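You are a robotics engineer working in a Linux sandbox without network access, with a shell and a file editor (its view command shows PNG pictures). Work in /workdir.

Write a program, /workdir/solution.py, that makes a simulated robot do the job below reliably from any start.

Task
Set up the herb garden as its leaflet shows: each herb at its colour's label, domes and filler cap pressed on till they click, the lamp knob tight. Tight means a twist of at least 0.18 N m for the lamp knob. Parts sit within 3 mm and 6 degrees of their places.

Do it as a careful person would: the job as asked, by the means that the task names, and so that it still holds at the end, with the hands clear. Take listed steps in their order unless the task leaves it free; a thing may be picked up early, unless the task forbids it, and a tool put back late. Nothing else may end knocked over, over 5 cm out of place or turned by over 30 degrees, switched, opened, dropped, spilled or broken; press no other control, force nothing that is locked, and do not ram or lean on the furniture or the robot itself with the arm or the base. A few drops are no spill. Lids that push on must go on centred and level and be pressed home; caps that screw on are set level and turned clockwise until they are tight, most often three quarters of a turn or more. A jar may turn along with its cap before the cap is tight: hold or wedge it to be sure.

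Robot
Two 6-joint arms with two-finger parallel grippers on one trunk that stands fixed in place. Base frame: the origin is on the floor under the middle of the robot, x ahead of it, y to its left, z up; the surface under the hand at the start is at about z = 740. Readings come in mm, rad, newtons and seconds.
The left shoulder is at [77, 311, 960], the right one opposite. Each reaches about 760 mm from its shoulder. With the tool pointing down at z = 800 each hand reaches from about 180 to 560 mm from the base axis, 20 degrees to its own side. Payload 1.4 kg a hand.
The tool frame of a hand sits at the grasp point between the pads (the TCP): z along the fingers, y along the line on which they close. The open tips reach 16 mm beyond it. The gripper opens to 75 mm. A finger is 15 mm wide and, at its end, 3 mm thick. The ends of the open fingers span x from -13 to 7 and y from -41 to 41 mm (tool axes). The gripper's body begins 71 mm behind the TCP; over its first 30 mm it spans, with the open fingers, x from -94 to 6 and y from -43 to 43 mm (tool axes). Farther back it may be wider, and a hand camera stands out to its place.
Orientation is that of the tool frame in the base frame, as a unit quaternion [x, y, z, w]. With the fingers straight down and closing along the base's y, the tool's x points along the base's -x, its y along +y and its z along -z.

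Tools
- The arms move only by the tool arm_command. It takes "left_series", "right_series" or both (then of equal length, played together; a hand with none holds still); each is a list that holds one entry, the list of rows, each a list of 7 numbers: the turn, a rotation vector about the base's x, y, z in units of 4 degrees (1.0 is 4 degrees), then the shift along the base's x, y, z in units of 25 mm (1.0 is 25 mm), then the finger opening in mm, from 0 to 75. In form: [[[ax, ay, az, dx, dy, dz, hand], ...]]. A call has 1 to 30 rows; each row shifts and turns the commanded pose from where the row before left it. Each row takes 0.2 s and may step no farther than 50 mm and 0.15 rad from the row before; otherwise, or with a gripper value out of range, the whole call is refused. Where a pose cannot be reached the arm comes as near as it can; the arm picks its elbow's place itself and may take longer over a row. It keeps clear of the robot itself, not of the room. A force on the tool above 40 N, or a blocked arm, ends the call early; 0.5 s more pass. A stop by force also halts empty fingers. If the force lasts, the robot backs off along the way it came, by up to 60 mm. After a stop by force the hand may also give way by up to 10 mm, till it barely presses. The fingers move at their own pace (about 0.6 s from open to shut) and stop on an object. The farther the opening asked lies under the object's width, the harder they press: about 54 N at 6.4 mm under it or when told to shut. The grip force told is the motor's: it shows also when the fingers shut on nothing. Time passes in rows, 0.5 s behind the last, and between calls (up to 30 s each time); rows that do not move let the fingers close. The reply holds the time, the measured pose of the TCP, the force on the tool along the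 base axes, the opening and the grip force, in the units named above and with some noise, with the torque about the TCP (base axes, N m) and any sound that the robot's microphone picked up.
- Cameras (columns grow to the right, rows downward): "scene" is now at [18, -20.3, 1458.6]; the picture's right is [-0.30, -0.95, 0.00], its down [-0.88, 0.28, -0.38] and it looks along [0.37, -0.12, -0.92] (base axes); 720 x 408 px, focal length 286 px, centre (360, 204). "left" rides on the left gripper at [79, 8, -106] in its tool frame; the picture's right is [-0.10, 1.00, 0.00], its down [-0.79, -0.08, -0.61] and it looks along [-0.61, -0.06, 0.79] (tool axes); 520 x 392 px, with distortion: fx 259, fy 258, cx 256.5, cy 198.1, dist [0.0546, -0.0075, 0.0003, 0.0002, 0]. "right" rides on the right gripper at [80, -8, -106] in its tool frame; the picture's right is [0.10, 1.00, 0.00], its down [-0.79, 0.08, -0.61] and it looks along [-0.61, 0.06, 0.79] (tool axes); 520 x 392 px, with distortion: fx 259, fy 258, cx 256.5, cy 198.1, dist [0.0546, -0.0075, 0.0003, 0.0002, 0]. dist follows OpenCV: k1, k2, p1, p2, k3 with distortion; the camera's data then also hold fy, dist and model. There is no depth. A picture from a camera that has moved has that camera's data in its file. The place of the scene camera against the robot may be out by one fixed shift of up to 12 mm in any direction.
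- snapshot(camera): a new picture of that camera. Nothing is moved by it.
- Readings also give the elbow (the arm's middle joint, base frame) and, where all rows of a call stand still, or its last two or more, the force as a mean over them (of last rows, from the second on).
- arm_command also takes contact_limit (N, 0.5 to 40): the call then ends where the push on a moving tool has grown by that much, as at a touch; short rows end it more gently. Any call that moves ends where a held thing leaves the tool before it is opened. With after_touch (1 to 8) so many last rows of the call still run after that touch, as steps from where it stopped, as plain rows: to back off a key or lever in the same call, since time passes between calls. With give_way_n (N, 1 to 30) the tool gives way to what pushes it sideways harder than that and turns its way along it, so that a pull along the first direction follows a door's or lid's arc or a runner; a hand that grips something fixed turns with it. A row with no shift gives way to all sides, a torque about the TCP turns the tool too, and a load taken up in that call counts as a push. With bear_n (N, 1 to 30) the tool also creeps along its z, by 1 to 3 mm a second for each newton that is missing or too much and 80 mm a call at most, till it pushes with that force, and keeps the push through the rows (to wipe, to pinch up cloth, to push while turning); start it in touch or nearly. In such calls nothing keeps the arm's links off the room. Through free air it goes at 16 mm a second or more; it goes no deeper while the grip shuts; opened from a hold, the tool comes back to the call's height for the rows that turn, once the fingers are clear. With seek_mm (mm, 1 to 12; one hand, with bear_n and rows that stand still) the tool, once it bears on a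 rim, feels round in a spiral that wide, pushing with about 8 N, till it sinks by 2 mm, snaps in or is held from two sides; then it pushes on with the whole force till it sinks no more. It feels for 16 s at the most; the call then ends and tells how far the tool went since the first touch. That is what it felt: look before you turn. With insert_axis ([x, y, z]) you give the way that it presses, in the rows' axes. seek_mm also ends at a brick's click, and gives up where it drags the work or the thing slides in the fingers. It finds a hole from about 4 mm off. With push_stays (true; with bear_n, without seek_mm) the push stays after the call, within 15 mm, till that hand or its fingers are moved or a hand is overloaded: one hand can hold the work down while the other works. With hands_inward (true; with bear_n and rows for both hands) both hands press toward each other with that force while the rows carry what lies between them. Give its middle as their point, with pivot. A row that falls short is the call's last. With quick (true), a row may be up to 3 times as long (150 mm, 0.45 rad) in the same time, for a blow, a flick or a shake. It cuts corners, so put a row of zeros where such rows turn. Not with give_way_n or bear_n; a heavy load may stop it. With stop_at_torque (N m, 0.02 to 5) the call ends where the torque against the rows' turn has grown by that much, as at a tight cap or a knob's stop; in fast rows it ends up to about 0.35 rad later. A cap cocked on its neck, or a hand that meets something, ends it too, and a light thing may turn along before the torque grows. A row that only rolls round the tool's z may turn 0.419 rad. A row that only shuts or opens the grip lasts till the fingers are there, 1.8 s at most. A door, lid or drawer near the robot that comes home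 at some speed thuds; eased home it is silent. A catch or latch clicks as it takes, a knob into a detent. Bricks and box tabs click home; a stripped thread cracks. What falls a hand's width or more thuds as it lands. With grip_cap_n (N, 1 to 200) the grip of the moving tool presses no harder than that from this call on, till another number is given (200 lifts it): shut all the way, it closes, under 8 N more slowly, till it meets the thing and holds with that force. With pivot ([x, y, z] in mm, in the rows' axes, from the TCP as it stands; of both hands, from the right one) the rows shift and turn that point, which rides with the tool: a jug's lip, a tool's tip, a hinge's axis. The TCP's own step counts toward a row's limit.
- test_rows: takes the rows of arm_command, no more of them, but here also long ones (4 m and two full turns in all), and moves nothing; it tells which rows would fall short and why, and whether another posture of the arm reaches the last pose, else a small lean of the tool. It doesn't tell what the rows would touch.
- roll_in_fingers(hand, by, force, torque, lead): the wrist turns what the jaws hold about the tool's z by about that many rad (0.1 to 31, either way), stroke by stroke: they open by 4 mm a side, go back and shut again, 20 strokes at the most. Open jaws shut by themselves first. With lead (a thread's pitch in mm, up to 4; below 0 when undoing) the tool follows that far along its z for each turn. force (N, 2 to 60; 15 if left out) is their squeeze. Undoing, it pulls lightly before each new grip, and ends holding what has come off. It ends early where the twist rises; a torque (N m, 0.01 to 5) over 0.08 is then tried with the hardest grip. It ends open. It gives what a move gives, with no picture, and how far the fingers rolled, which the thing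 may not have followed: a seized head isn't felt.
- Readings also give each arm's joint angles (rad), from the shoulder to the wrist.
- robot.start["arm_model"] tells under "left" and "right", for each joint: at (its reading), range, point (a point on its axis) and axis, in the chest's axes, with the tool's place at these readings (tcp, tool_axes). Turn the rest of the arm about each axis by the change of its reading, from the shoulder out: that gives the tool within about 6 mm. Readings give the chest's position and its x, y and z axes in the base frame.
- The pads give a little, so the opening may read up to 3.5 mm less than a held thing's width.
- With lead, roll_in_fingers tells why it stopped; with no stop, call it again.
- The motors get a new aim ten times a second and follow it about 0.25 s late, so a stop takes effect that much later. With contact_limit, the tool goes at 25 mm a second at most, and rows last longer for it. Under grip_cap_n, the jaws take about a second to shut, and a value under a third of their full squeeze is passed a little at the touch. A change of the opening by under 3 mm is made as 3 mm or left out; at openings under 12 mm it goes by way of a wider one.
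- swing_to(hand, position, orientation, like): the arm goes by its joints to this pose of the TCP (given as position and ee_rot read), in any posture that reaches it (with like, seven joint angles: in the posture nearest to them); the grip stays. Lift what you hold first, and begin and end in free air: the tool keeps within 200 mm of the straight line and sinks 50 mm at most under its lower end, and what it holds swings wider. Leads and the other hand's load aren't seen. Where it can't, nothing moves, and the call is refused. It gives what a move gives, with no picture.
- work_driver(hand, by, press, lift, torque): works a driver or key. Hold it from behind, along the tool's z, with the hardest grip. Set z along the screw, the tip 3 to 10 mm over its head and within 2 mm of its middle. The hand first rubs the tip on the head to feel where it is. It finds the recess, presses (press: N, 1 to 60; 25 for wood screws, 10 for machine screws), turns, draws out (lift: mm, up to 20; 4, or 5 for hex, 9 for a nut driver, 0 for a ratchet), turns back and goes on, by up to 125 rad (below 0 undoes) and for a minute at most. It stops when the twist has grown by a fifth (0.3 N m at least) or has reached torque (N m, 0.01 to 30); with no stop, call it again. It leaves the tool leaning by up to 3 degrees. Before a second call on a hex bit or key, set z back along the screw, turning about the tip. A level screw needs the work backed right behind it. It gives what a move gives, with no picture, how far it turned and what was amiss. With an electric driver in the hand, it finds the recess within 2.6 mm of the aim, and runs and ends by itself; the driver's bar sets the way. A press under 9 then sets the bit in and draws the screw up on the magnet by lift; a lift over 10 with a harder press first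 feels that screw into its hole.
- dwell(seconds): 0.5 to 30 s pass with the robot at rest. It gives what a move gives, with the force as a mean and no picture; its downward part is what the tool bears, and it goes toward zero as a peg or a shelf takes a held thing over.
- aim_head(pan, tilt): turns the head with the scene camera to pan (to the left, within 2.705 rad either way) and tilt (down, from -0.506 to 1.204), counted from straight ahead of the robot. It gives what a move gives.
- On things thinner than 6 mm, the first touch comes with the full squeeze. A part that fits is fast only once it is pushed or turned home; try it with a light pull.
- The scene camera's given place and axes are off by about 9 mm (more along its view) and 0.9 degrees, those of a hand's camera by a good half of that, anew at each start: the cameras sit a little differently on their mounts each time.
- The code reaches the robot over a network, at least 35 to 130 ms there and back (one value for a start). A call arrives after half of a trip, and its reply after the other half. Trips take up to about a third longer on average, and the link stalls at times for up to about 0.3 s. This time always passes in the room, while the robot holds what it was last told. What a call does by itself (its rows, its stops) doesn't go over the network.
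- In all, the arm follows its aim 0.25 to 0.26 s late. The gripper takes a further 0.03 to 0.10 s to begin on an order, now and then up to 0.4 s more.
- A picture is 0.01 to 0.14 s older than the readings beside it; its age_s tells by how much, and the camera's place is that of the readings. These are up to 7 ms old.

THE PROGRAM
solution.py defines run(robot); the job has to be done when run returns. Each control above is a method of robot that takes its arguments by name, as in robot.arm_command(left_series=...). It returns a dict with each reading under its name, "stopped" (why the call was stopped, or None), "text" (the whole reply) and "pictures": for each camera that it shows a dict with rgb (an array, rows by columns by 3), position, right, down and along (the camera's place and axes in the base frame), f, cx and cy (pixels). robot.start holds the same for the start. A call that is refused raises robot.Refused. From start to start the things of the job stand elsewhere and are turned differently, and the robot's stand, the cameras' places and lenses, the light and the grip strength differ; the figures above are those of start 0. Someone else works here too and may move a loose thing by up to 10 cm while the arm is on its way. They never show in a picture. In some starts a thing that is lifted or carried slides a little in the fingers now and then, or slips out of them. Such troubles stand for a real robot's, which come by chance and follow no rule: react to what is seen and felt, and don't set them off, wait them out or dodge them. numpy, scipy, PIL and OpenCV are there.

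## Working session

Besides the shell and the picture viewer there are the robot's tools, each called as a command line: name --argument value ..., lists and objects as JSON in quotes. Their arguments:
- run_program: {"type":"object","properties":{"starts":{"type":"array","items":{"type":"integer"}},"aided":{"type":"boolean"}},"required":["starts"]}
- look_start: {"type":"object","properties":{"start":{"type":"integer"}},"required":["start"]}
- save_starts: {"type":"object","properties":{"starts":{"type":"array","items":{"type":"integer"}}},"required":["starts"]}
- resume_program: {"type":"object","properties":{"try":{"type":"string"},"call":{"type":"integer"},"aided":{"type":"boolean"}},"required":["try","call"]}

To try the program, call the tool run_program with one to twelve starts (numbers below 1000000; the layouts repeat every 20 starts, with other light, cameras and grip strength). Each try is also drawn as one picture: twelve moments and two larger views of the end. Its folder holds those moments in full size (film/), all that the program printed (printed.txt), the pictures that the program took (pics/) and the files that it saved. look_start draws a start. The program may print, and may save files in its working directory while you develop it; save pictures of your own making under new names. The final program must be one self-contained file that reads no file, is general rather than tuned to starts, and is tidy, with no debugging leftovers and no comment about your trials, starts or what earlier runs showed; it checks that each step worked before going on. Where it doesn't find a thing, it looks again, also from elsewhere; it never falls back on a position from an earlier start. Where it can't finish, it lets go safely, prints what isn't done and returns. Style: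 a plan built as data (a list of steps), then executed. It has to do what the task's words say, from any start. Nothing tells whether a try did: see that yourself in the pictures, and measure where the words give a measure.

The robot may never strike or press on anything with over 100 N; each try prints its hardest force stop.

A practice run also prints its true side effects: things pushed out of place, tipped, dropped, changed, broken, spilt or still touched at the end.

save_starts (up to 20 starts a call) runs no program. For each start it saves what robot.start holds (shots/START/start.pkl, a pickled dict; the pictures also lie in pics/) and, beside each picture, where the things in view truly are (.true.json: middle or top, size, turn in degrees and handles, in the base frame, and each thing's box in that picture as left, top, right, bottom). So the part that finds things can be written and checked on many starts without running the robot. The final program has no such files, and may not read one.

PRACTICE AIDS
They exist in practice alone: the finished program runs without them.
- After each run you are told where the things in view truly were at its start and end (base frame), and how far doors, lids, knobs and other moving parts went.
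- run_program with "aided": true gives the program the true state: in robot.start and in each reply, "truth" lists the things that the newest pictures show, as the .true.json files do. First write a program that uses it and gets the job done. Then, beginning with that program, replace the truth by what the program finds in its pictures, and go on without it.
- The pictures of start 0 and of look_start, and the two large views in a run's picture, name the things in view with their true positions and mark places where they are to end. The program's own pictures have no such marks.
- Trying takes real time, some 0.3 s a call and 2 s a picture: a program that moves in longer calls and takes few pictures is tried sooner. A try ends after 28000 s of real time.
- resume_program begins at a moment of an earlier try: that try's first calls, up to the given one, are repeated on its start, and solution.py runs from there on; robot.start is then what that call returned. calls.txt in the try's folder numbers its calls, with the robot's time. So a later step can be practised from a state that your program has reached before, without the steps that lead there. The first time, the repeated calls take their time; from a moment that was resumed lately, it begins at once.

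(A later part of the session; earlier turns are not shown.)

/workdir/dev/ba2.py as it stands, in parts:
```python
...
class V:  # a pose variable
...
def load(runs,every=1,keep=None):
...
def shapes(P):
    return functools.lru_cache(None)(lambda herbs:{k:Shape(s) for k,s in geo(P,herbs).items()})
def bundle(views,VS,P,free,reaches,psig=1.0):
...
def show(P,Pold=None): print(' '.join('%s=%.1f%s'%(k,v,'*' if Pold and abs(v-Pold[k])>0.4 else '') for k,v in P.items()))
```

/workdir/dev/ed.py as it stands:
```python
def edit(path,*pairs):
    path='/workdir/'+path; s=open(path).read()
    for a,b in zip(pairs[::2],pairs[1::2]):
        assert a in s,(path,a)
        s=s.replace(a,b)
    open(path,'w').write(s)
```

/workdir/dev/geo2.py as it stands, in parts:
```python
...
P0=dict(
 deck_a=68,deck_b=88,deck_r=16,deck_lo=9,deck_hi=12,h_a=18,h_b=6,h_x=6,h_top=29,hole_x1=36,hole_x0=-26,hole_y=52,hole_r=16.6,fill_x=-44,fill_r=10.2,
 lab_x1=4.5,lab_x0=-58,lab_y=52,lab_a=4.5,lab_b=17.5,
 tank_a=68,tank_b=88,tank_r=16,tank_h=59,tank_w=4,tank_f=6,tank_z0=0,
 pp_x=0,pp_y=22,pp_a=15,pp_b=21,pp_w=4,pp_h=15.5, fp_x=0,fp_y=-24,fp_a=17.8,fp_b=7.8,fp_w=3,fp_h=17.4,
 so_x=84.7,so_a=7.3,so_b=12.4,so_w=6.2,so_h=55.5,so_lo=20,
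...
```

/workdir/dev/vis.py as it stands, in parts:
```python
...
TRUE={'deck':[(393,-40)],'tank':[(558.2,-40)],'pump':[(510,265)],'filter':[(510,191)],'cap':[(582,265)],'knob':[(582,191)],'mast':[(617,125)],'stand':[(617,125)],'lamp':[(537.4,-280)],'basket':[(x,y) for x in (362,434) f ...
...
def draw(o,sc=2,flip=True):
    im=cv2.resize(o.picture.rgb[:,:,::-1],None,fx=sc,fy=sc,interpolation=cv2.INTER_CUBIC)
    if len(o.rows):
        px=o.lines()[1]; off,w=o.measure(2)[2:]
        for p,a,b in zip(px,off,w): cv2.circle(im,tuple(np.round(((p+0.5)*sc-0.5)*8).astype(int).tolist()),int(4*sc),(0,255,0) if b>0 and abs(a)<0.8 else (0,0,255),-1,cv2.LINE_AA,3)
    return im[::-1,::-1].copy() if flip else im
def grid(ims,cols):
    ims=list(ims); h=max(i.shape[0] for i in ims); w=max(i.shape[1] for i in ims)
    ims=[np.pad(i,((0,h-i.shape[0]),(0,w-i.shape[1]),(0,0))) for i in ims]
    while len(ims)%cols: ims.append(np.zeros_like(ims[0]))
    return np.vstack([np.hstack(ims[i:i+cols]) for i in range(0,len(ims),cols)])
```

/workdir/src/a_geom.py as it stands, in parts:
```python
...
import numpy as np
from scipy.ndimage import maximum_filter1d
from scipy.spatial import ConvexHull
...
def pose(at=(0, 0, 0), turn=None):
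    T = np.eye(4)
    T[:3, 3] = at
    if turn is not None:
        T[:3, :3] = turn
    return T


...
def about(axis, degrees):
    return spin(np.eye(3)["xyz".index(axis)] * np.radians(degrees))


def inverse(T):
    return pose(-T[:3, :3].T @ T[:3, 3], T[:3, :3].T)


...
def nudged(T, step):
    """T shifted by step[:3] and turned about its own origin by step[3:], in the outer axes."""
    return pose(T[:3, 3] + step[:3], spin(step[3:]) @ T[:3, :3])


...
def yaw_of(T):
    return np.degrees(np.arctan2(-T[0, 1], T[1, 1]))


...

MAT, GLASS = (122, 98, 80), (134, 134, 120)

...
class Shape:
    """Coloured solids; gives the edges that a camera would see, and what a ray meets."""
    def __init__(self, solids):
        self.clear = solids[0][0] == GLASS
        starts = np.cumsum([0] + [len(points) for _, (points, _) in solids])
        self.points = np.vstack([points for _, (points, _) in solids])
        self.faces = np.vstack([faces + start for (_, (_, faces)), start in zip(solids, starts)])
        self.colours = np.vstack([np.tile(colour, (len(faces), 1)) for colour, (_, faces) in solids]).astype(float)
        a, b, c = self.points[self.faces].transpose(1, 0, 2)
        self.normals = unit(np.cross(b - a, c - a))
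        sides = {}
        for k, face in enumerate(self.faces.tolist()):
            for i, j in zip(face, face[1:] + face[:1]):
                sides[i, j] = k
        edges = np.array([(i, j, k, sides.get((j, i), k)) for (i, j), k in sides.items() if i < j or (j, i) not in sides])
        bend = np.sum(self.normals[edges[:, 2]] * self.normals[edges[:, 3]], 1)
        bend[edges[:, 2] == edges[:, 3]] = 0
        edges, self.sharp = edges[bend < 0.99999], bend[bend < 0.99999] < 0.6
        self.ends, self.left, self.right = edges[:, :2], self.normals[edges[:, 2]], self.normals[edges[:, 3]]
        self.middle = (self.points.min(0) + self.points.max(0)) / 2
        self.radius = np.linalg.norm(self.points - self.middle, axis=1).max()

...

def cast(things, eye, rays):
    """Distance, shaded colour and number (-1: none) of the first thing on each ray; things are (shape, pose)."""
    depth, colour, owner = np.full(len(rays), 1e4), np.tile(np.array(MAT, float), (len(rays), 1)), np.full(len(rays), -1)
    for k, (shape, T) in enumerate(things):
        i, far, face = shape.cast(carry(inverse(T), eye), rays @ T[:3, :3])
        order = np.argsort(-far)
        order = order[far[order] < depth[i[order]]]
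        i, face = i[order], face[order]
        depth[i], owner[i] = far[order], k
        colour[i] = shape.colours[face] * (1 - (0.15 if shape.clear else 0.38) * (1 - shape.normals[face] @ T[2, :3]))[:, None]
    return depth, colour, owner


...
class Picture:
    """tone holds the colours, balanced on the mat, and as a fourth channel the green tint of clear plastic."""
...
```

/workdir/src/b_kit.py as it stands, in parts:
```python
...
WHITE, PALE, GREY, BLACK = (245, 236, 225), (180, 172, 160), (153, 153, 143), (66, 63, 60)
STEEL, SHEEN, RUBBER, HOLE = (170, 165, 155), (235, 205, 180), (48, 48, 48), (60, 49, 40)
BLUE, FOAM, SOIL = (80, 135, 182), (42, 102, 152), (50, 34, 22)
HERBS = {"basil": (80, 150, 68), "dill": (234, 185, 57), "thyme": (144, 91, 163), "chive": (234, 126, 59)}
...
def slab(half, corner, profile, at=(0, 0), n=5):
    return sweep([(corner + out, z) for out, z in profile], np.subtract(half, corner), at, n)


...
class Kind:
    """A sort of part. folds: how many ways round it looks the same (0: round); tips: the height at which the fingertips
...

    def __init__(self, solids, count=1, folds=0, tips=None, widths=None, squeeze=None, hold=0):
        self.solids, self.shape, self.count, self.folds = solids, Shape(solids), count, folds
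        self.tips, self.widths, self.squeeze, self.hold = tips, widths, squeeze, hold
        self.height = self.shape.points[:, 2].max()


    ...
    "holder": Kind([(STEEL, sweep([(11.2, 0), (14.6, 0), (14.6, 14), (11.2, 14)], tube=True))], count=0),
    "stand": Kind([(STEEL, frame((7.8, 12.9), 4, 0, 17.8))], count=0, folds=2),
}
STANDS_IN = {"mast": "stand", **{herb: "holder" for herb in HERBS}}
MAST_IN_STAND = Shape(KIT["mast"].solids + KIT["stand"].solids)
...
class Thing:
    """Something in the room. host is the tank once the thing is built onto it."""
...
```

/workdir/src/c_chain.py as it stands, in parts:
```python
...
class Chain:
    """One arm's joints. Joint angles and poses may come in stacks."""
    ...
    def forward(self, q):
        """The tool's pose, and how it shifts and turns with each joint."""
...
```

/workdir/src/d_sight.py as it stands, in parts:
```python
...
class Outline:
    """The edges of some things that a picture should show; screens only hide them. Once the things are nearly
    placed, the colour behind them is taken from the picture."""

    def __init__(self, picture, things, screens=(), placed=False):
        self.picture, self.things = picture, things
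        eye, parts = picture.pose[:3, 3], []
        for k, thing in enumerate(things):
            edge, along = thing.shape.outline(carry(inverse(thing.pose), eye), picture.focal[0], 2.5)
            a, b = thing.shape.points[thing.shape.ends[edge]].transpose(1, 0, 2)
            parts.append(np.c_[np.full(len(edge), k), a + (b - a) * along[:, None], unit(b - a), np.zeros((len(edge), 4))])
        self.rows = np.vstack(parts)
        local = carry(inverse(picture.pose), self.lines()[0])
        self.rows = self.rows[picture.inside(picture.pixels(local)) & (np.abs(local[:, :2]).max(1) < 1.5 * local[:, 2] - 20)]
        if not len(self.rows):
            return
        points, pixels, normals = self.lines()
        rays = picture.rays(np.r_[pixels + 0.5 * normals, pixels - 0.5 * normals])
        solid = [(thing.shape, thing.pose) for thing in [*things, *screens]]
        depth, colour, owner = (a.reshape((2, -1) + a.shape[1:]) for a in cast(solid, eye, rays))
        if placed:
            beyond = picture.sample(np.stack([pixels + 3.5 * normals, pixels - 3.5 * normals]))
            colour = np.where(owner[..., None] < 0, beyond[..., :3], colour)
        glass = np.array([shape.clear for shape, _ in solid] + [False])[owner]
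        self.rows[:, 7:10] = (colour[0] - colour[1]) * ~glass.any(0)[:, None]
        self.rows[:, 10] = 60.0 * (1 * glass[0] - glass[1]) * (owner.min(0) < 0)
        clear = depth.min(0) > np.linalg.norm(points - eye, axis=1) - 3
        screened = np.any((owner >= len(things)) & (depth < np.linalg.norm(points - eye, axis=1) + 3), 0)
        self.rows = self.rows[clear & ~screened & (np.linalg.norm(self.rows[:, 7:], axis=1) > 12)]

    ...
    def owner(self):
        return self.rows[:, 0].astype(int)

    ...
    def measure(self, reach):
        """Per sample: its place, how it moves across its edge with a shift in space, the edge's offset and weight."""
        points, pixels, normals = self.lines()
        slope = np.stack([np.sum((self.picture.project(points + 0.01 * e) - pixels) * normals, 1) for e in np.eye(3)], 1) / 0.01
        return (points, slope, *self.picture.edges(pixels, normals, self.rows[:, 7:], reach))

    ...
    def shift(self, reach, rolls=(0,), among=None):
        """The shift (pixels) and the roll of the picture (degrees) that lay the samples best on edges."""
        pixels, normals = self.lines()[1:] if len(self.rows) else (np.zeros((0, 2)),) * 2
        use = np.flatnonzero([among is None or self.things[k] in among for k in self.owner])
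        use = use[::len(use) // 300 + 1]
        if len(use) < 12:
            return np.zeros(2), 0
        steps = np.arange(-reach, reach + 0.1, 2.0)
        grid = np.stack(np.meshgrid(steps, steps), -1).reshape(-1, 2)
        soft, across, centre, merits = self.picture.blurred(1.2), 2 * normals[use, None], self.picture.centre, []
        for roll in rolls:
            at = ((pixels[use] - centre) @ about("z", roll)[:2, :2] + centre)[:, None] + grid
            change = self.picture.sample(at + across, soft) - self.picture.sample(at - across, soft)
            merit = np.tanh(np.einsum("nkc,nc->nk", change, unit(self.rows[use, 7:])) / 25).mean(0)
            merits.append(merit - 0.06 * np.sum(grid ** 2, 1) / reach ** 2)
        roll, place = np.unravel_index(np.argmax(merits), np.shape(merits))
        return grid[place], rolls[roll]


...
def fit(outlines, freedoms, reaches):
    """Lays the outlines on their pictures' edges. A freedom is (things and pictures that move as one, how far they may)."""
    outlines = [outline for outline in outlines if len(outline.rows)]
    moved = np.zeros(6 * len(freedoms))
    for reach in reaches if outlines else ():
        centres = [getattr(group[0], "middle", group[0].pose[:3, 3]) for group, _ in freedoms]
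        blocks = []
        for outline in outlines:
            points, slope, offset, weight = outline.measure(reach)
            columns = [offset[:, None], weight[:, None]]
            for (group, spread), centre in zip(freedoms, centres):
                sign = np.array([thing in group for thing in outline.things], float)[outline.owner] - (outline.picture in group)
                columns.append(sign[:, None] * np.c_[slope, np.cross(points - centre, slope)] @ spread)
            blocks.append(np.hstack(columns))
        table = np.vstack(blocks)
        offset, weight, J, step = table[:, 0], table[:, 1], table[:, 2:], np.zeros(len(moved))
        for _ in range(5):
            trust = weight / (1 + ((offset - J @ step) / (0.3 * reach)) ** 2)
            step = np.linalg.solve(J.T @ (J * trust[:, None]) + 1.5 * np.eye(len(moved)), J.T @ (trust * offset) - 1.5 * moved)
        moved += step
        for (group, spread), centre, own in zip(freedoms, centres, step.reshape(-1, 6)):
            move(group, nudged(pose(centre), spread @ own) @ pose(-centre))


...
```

```bash
cd /workdir; python - <<'E'
import sys; sys.path[:0]=['dev']
from ed import edit
edit('src/a_geom.py','MAT, GLASS = (122, 98, 80), (134, 134, 120)','MAT, GLASS, SHEEN = (122, 98, 80), (134, 134, 120), (200, 185, 165)',
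'        self.clear = solids[0][0] == GLASS\n','        self.clear, self.shiny = solids[0][0] == GLASS, solids[0][0] == SHEEN\n',
'''def cast(things, eye, rays):''','''class Ground(Shape):
    """The mat: its rim is a landmark, and it hides nothing."""

    def outline(self, eye, focal, spacing):
        return super().outline(eye, focal, 2.5 * spacing)

    def cast(self, eye, rays):
        return np.zeros((3, 0), int)


def cast(things, eye, rays):''',
'from scipy.ndimage','from scipy.linalg import block_diag\nfrom scipy.ndimage')
edit('src/b_kit.py','STEEL, SHEEN, RUBBER, HOLE = (170, 165, 155), (235, 205, 180), (48','STEEL, RUBBER, HOLE = (170, 165, 155), (48',
'squeeze=None, hold=0):\n        self.solids, self.shape, self.count, self.folds = solids, Shape(solids), count, folds','squeeze=None, hold=0, shape=Shape):\n        self.solids, self.shape, self.count, self.folds = solids, shape(solids), count, folds',
'''count=0, folds=2),
}''','''count=0, folds=2),
    "mat": Kind([(MAT, slab((170, 350), 20, [(0, -9), (0, 0)]))], count=0, folds=2, shape=Ground),
}''')
edit('src/d_sight.py','np.zeros((len(edge), 4))','np.zeros((len(edge), 5))',
'''            colour = np.where(owner[..., None] < 0, beyond[..., :3], colour)
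''','''            unknown = np.array([shape.shiny for shape, _ in solid] + [True])[owner]
            colour = np.where(unknown[..., None], beyond[..., :3], colour)
''',
'''        self.rows[:, 10] = 60.0 * (1 * glass[0] - glass[1]) * (owner.min(0) < 0)
''','''        self.rows[:, 10] = 60.0 * (1 * glass[0] - glass[1]) * (owner.min(0) < 0)
        self.rows[:, 11] = (1 * (owner[1] == self.owner) - (owner[0] == self.owner)) * (0.5 + glass.any(0))
''',
'self.rows[:, 7:], axis','self.rows[:, 7:11], axis','self.rows[:, 7:], reach','self.rows[:, 7:11], reach','self.rows[use, 7:]','self.rows[use, 7:11]',
'''    moved = np.zeros(6 * len(freedoms))
''','''    swell = block_diag(*[outline.rows[:, 11:] * np.eye(len(outline.things))[outline.owner] for outline in outlines])
    swell = swell[:, swell.any(0)]
    moved = np.zeros(6 * len(freedoms) + swell.shape[1])
''',
'table = np.vstack(blocks)','table = np.c_[np.vstack(blocks), swell]',
'''        moved += step
        for (group, spread), centre, own in zip(freedoms, centres, step.reshape(-1, 6)):''','''        step = step[:6 * len(freedoms)]
        moved[:len(step)] += step
        for (group, spread), centre, own in zip(freedoms, centres, step.reshape(-1, 6)):''',
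'''A freedom is (things and pictures that move as one, how far they may)."""''','''A freedom is (things and pictures that move as one, how far they may).
    Each thing may also look a little swollen or shrunk."""''',
'''placed, the colour behind them is taken from the picture."""''','''placed, the colours of bare metal and of the background are taken from the picture.
    A row holds: the thing's number, a point and its edge's direction, the contrast across it, and which way is outward."""''')
E
cd dev; cat > t28.py <<'E'
from ba2 import *
import geo2
views=[];VS=[]
def var(T,sig): VS.append(V(T,sig)); return VS[-1]
_g=geo2.geo
def geo_(P,herbs=tuple(HERBS)):
    G=_g(P,herbs); p=type('P',(),P)
    G['mat']=[(MAT,slab((p.mat_a,p.mat_b),p.mat_r,[(0,p.mat_z),(0,0)]))]
    G['mast'][0]=(SHEEN,slab((p.mast_a,p.mast_b),1.2,[(0,0),(0,p.mast_h)],n=1))
    return G
geo2.geo=geo_
import ba2; ba2.shapes=lambda P:functools.lru_cache(None)(lambda herbs:{k:(Ground if k=='mat' else Shape)(s) for k,s in geo_(P,herbs).items()})
ba2.Thing=lambda n,T,s:Thing(n,T,s)
P0.update(mat_a=170,mat_b=350,mat_r=20,mat_z=-9,mast_a=7,mast_b=12,mast_h=135.5,ten_a=5,ten_b=8,ten_h=154)
st=pickle.load(open('/workdir/runs/017_start0/start.pkl','rb')); cur={}
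def get(k,T,sig):
    if k not in cur: cur[k]=var(T,sig)
    return cur[k]
mat=var(pose((492,-40,749)),[.3,.3,1e-3,1e-5,1e-5,.001])
for run,lo,hi,every in (('017_start0',476,744,2),('018_start0',745,816,1),('019_start0',797,1004,3)):
  for j,f in enumerate(sorted(glob.glob(f'/workdir/runs/{run}/looks/*.pkl'))):
    n=int(f[-8:-4])
    if not lo<=n<=hi or (j%every and not 709<n<745) or 580<n<700: continue
    raw,S,side,truth=pickle.load(open(f,'rb')); a=S['arms'][side=='right']; off=np.array([-1.,1.,0.3])
    tool=pose(off)@nudged(Chain(st,side).forward(a['q'])[0],a['error']); cam=var(tool@a['mount'],[3,3,3,.02,.02,.02]); items=[('mat',mat,None)]
    TS={nm:pose(off)@T for nm,T,_ in S['things']}; tk=get(('tk',n>800 and run),pose((395.6,-37.4,749)),[.5,.5,1e-3,1e-5,1e-5,.005]); items.append(('tank2',tk,None))
    lampon=n>=776
    if lampon: lv=var(TS['lamp'] if run[2]=='9' or n==776 else TS['lamp']@pose((-2,0,-3),about('y',-3.3)),[2,2,2,.02,.02,.02]); items.append(('lamp',lv,None))
    for i,(name,T,host) in enumerate(S['things']):
        T=pose(off)@T
        if name=='tank' or name=='lamp' and lampon: continue
        if i==a['held'] and not(name=='knob' and n>806 and run[2]=='9'):
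            if name!='dome': items.append((name,get((i,run,'held',n>731 and name=='mast' and n),inverse(cam.T)@T,[2,2,2,.02,.02,.02]),cam))
            continue
        nom=min(TRUE[name],key=lambda p:np.hypot(*(T[:2,3]-p)))
        if T[2,3]<752 and np.hypot(*(T[:2,3]-nom))<12: items.append((name,get(i,pose((*nom,749)),[.3,.3,1e-3,1e-5,1e-5,.002]),None)); continue
        if name=='mast' and lampon: items.append((name,get('m',pose((85,0,0),about('y',2.4))@pose((0,0,-135.6)),[.5,.5,.5,.005,.01,.005]),lv)); continue
        if name=='mast': items.append((name,get('m0',pose((85,0,12)),[.3,.3,.3,.005,.005,.005]),tk)); continue
        if name=='knob': items.append((name,var(inverse(lv.T)@T,[1,1,1,.01,.01,.01]),lv)); continue
        if name in('pump','filter'): continue
        rel=inverse(TS['tank'])@T; items.append((name,get((i,'on'),pose(rel[:3,3],about('z',yaw_of(rel))),[.3,.3,.3,.003,.003,.02]),tk))
    views.append(dict(pic=Picture(raw),cam=cam,items=items,mount=a['mount'],width=a['width'],herbs=tuple(S['rest']['herbs']),id=(run,n)))
print(len(views))
free=[k for k in P0 if k.split('_')[0] in('mat','mast','ten','stud','mh','lamp','lh','arm','col','knob','so') and k not in('stud_h','so_lo')]
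P=bundle(views,VS,P0,free,(6,5,4,4,3,3,2,2,2))
show({k:P[k] for k in free},P0); print(mat.T[:3,3],cur['m'].T,cur['m0'].T[:3,3])
SH=ba2.shapes(P); cv2.imwrite('/workdir/pics/m.png',grid([draw(outline(v,SH),1.5) for v in views if v['id'][1] in(573,571,717,730,761,815)][:4],2))
E
OMP_NUM_THREADS=1 python t28.py
```

```text
69
reach 6 n 41398 med 0.320 in 0.706
reach 5 n 41635 med 0.291 in 0.753
reach 4 n 41767 med 0.281 in 0.754
reach 4 n 41613 med 0.280 in 0.758
reach 3 n 41523 med 0.264 in 0.756
reach 3 n 41485 med 0.263 in 0.758
reach 2 n 41670 med 0.244 in 0.748
reach 2 n 41479 med 0.240 in 0.752
reach 2 n 41565 med 0.238 in 0.751
{'chive': (0.32, 183), 'mast': (0.69, 3933), 'stand': (0.77, 2749), 'thyme': (0.73, 598), 'basket': (0.4, 1149), 'deck': (0.74, 3964), 'knob': (0.78, 2750), 'cap': (0.49, 482), 'dome': (0.49, 1544), 'mat': (0.82, 3655), 'holder': (0.77, 3351), 'basil': (0.14, 181), 'tank2': (0.76, 2692), 'lamp': (0.82, 14334)}
so_x=84.0* so_a=7.1 so_b=12.5 so_w=6.2 so_h=56.2 knob_r0=7.7* knob_z0=5.0* knob_R=12.0 knob_h=15.9 knob_ri=3.1 mast_a=6.8 mast_b=11.8 mast_h=135.5 ten_a=5.5* ten_b=8.3 ten_h=153.7 stud_r=2.6 mh_a=7.7 mh_b=12.9 mh_w=4.1 mh_h=17.6 lamp_a=32.0* lamp_b=75.0* lamp_r=13.7 lamp_h=11.4* lh_x=13.3 lh_a=20.6* lh_b=5.9* lh_h=26.7* arm_b=12.9 arm_h=10.7 col_x=85.1 col_a=5.5 col_b=8.1 col_w=6.8 col_h=18.3* mat_a=169.1* mat_b=349.3* mat_r=19.5* mat_z=-9.2
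[491.66 -40.01 749.  ] [[   1.      0.      0.04   79.34]
 [  -0.      1.      0.      0.21]
 [  -0.04   -0.      1.   -135.31]
 [   0.      0.      0.      1.  ]] [85.01  0.05 12.  ]
```

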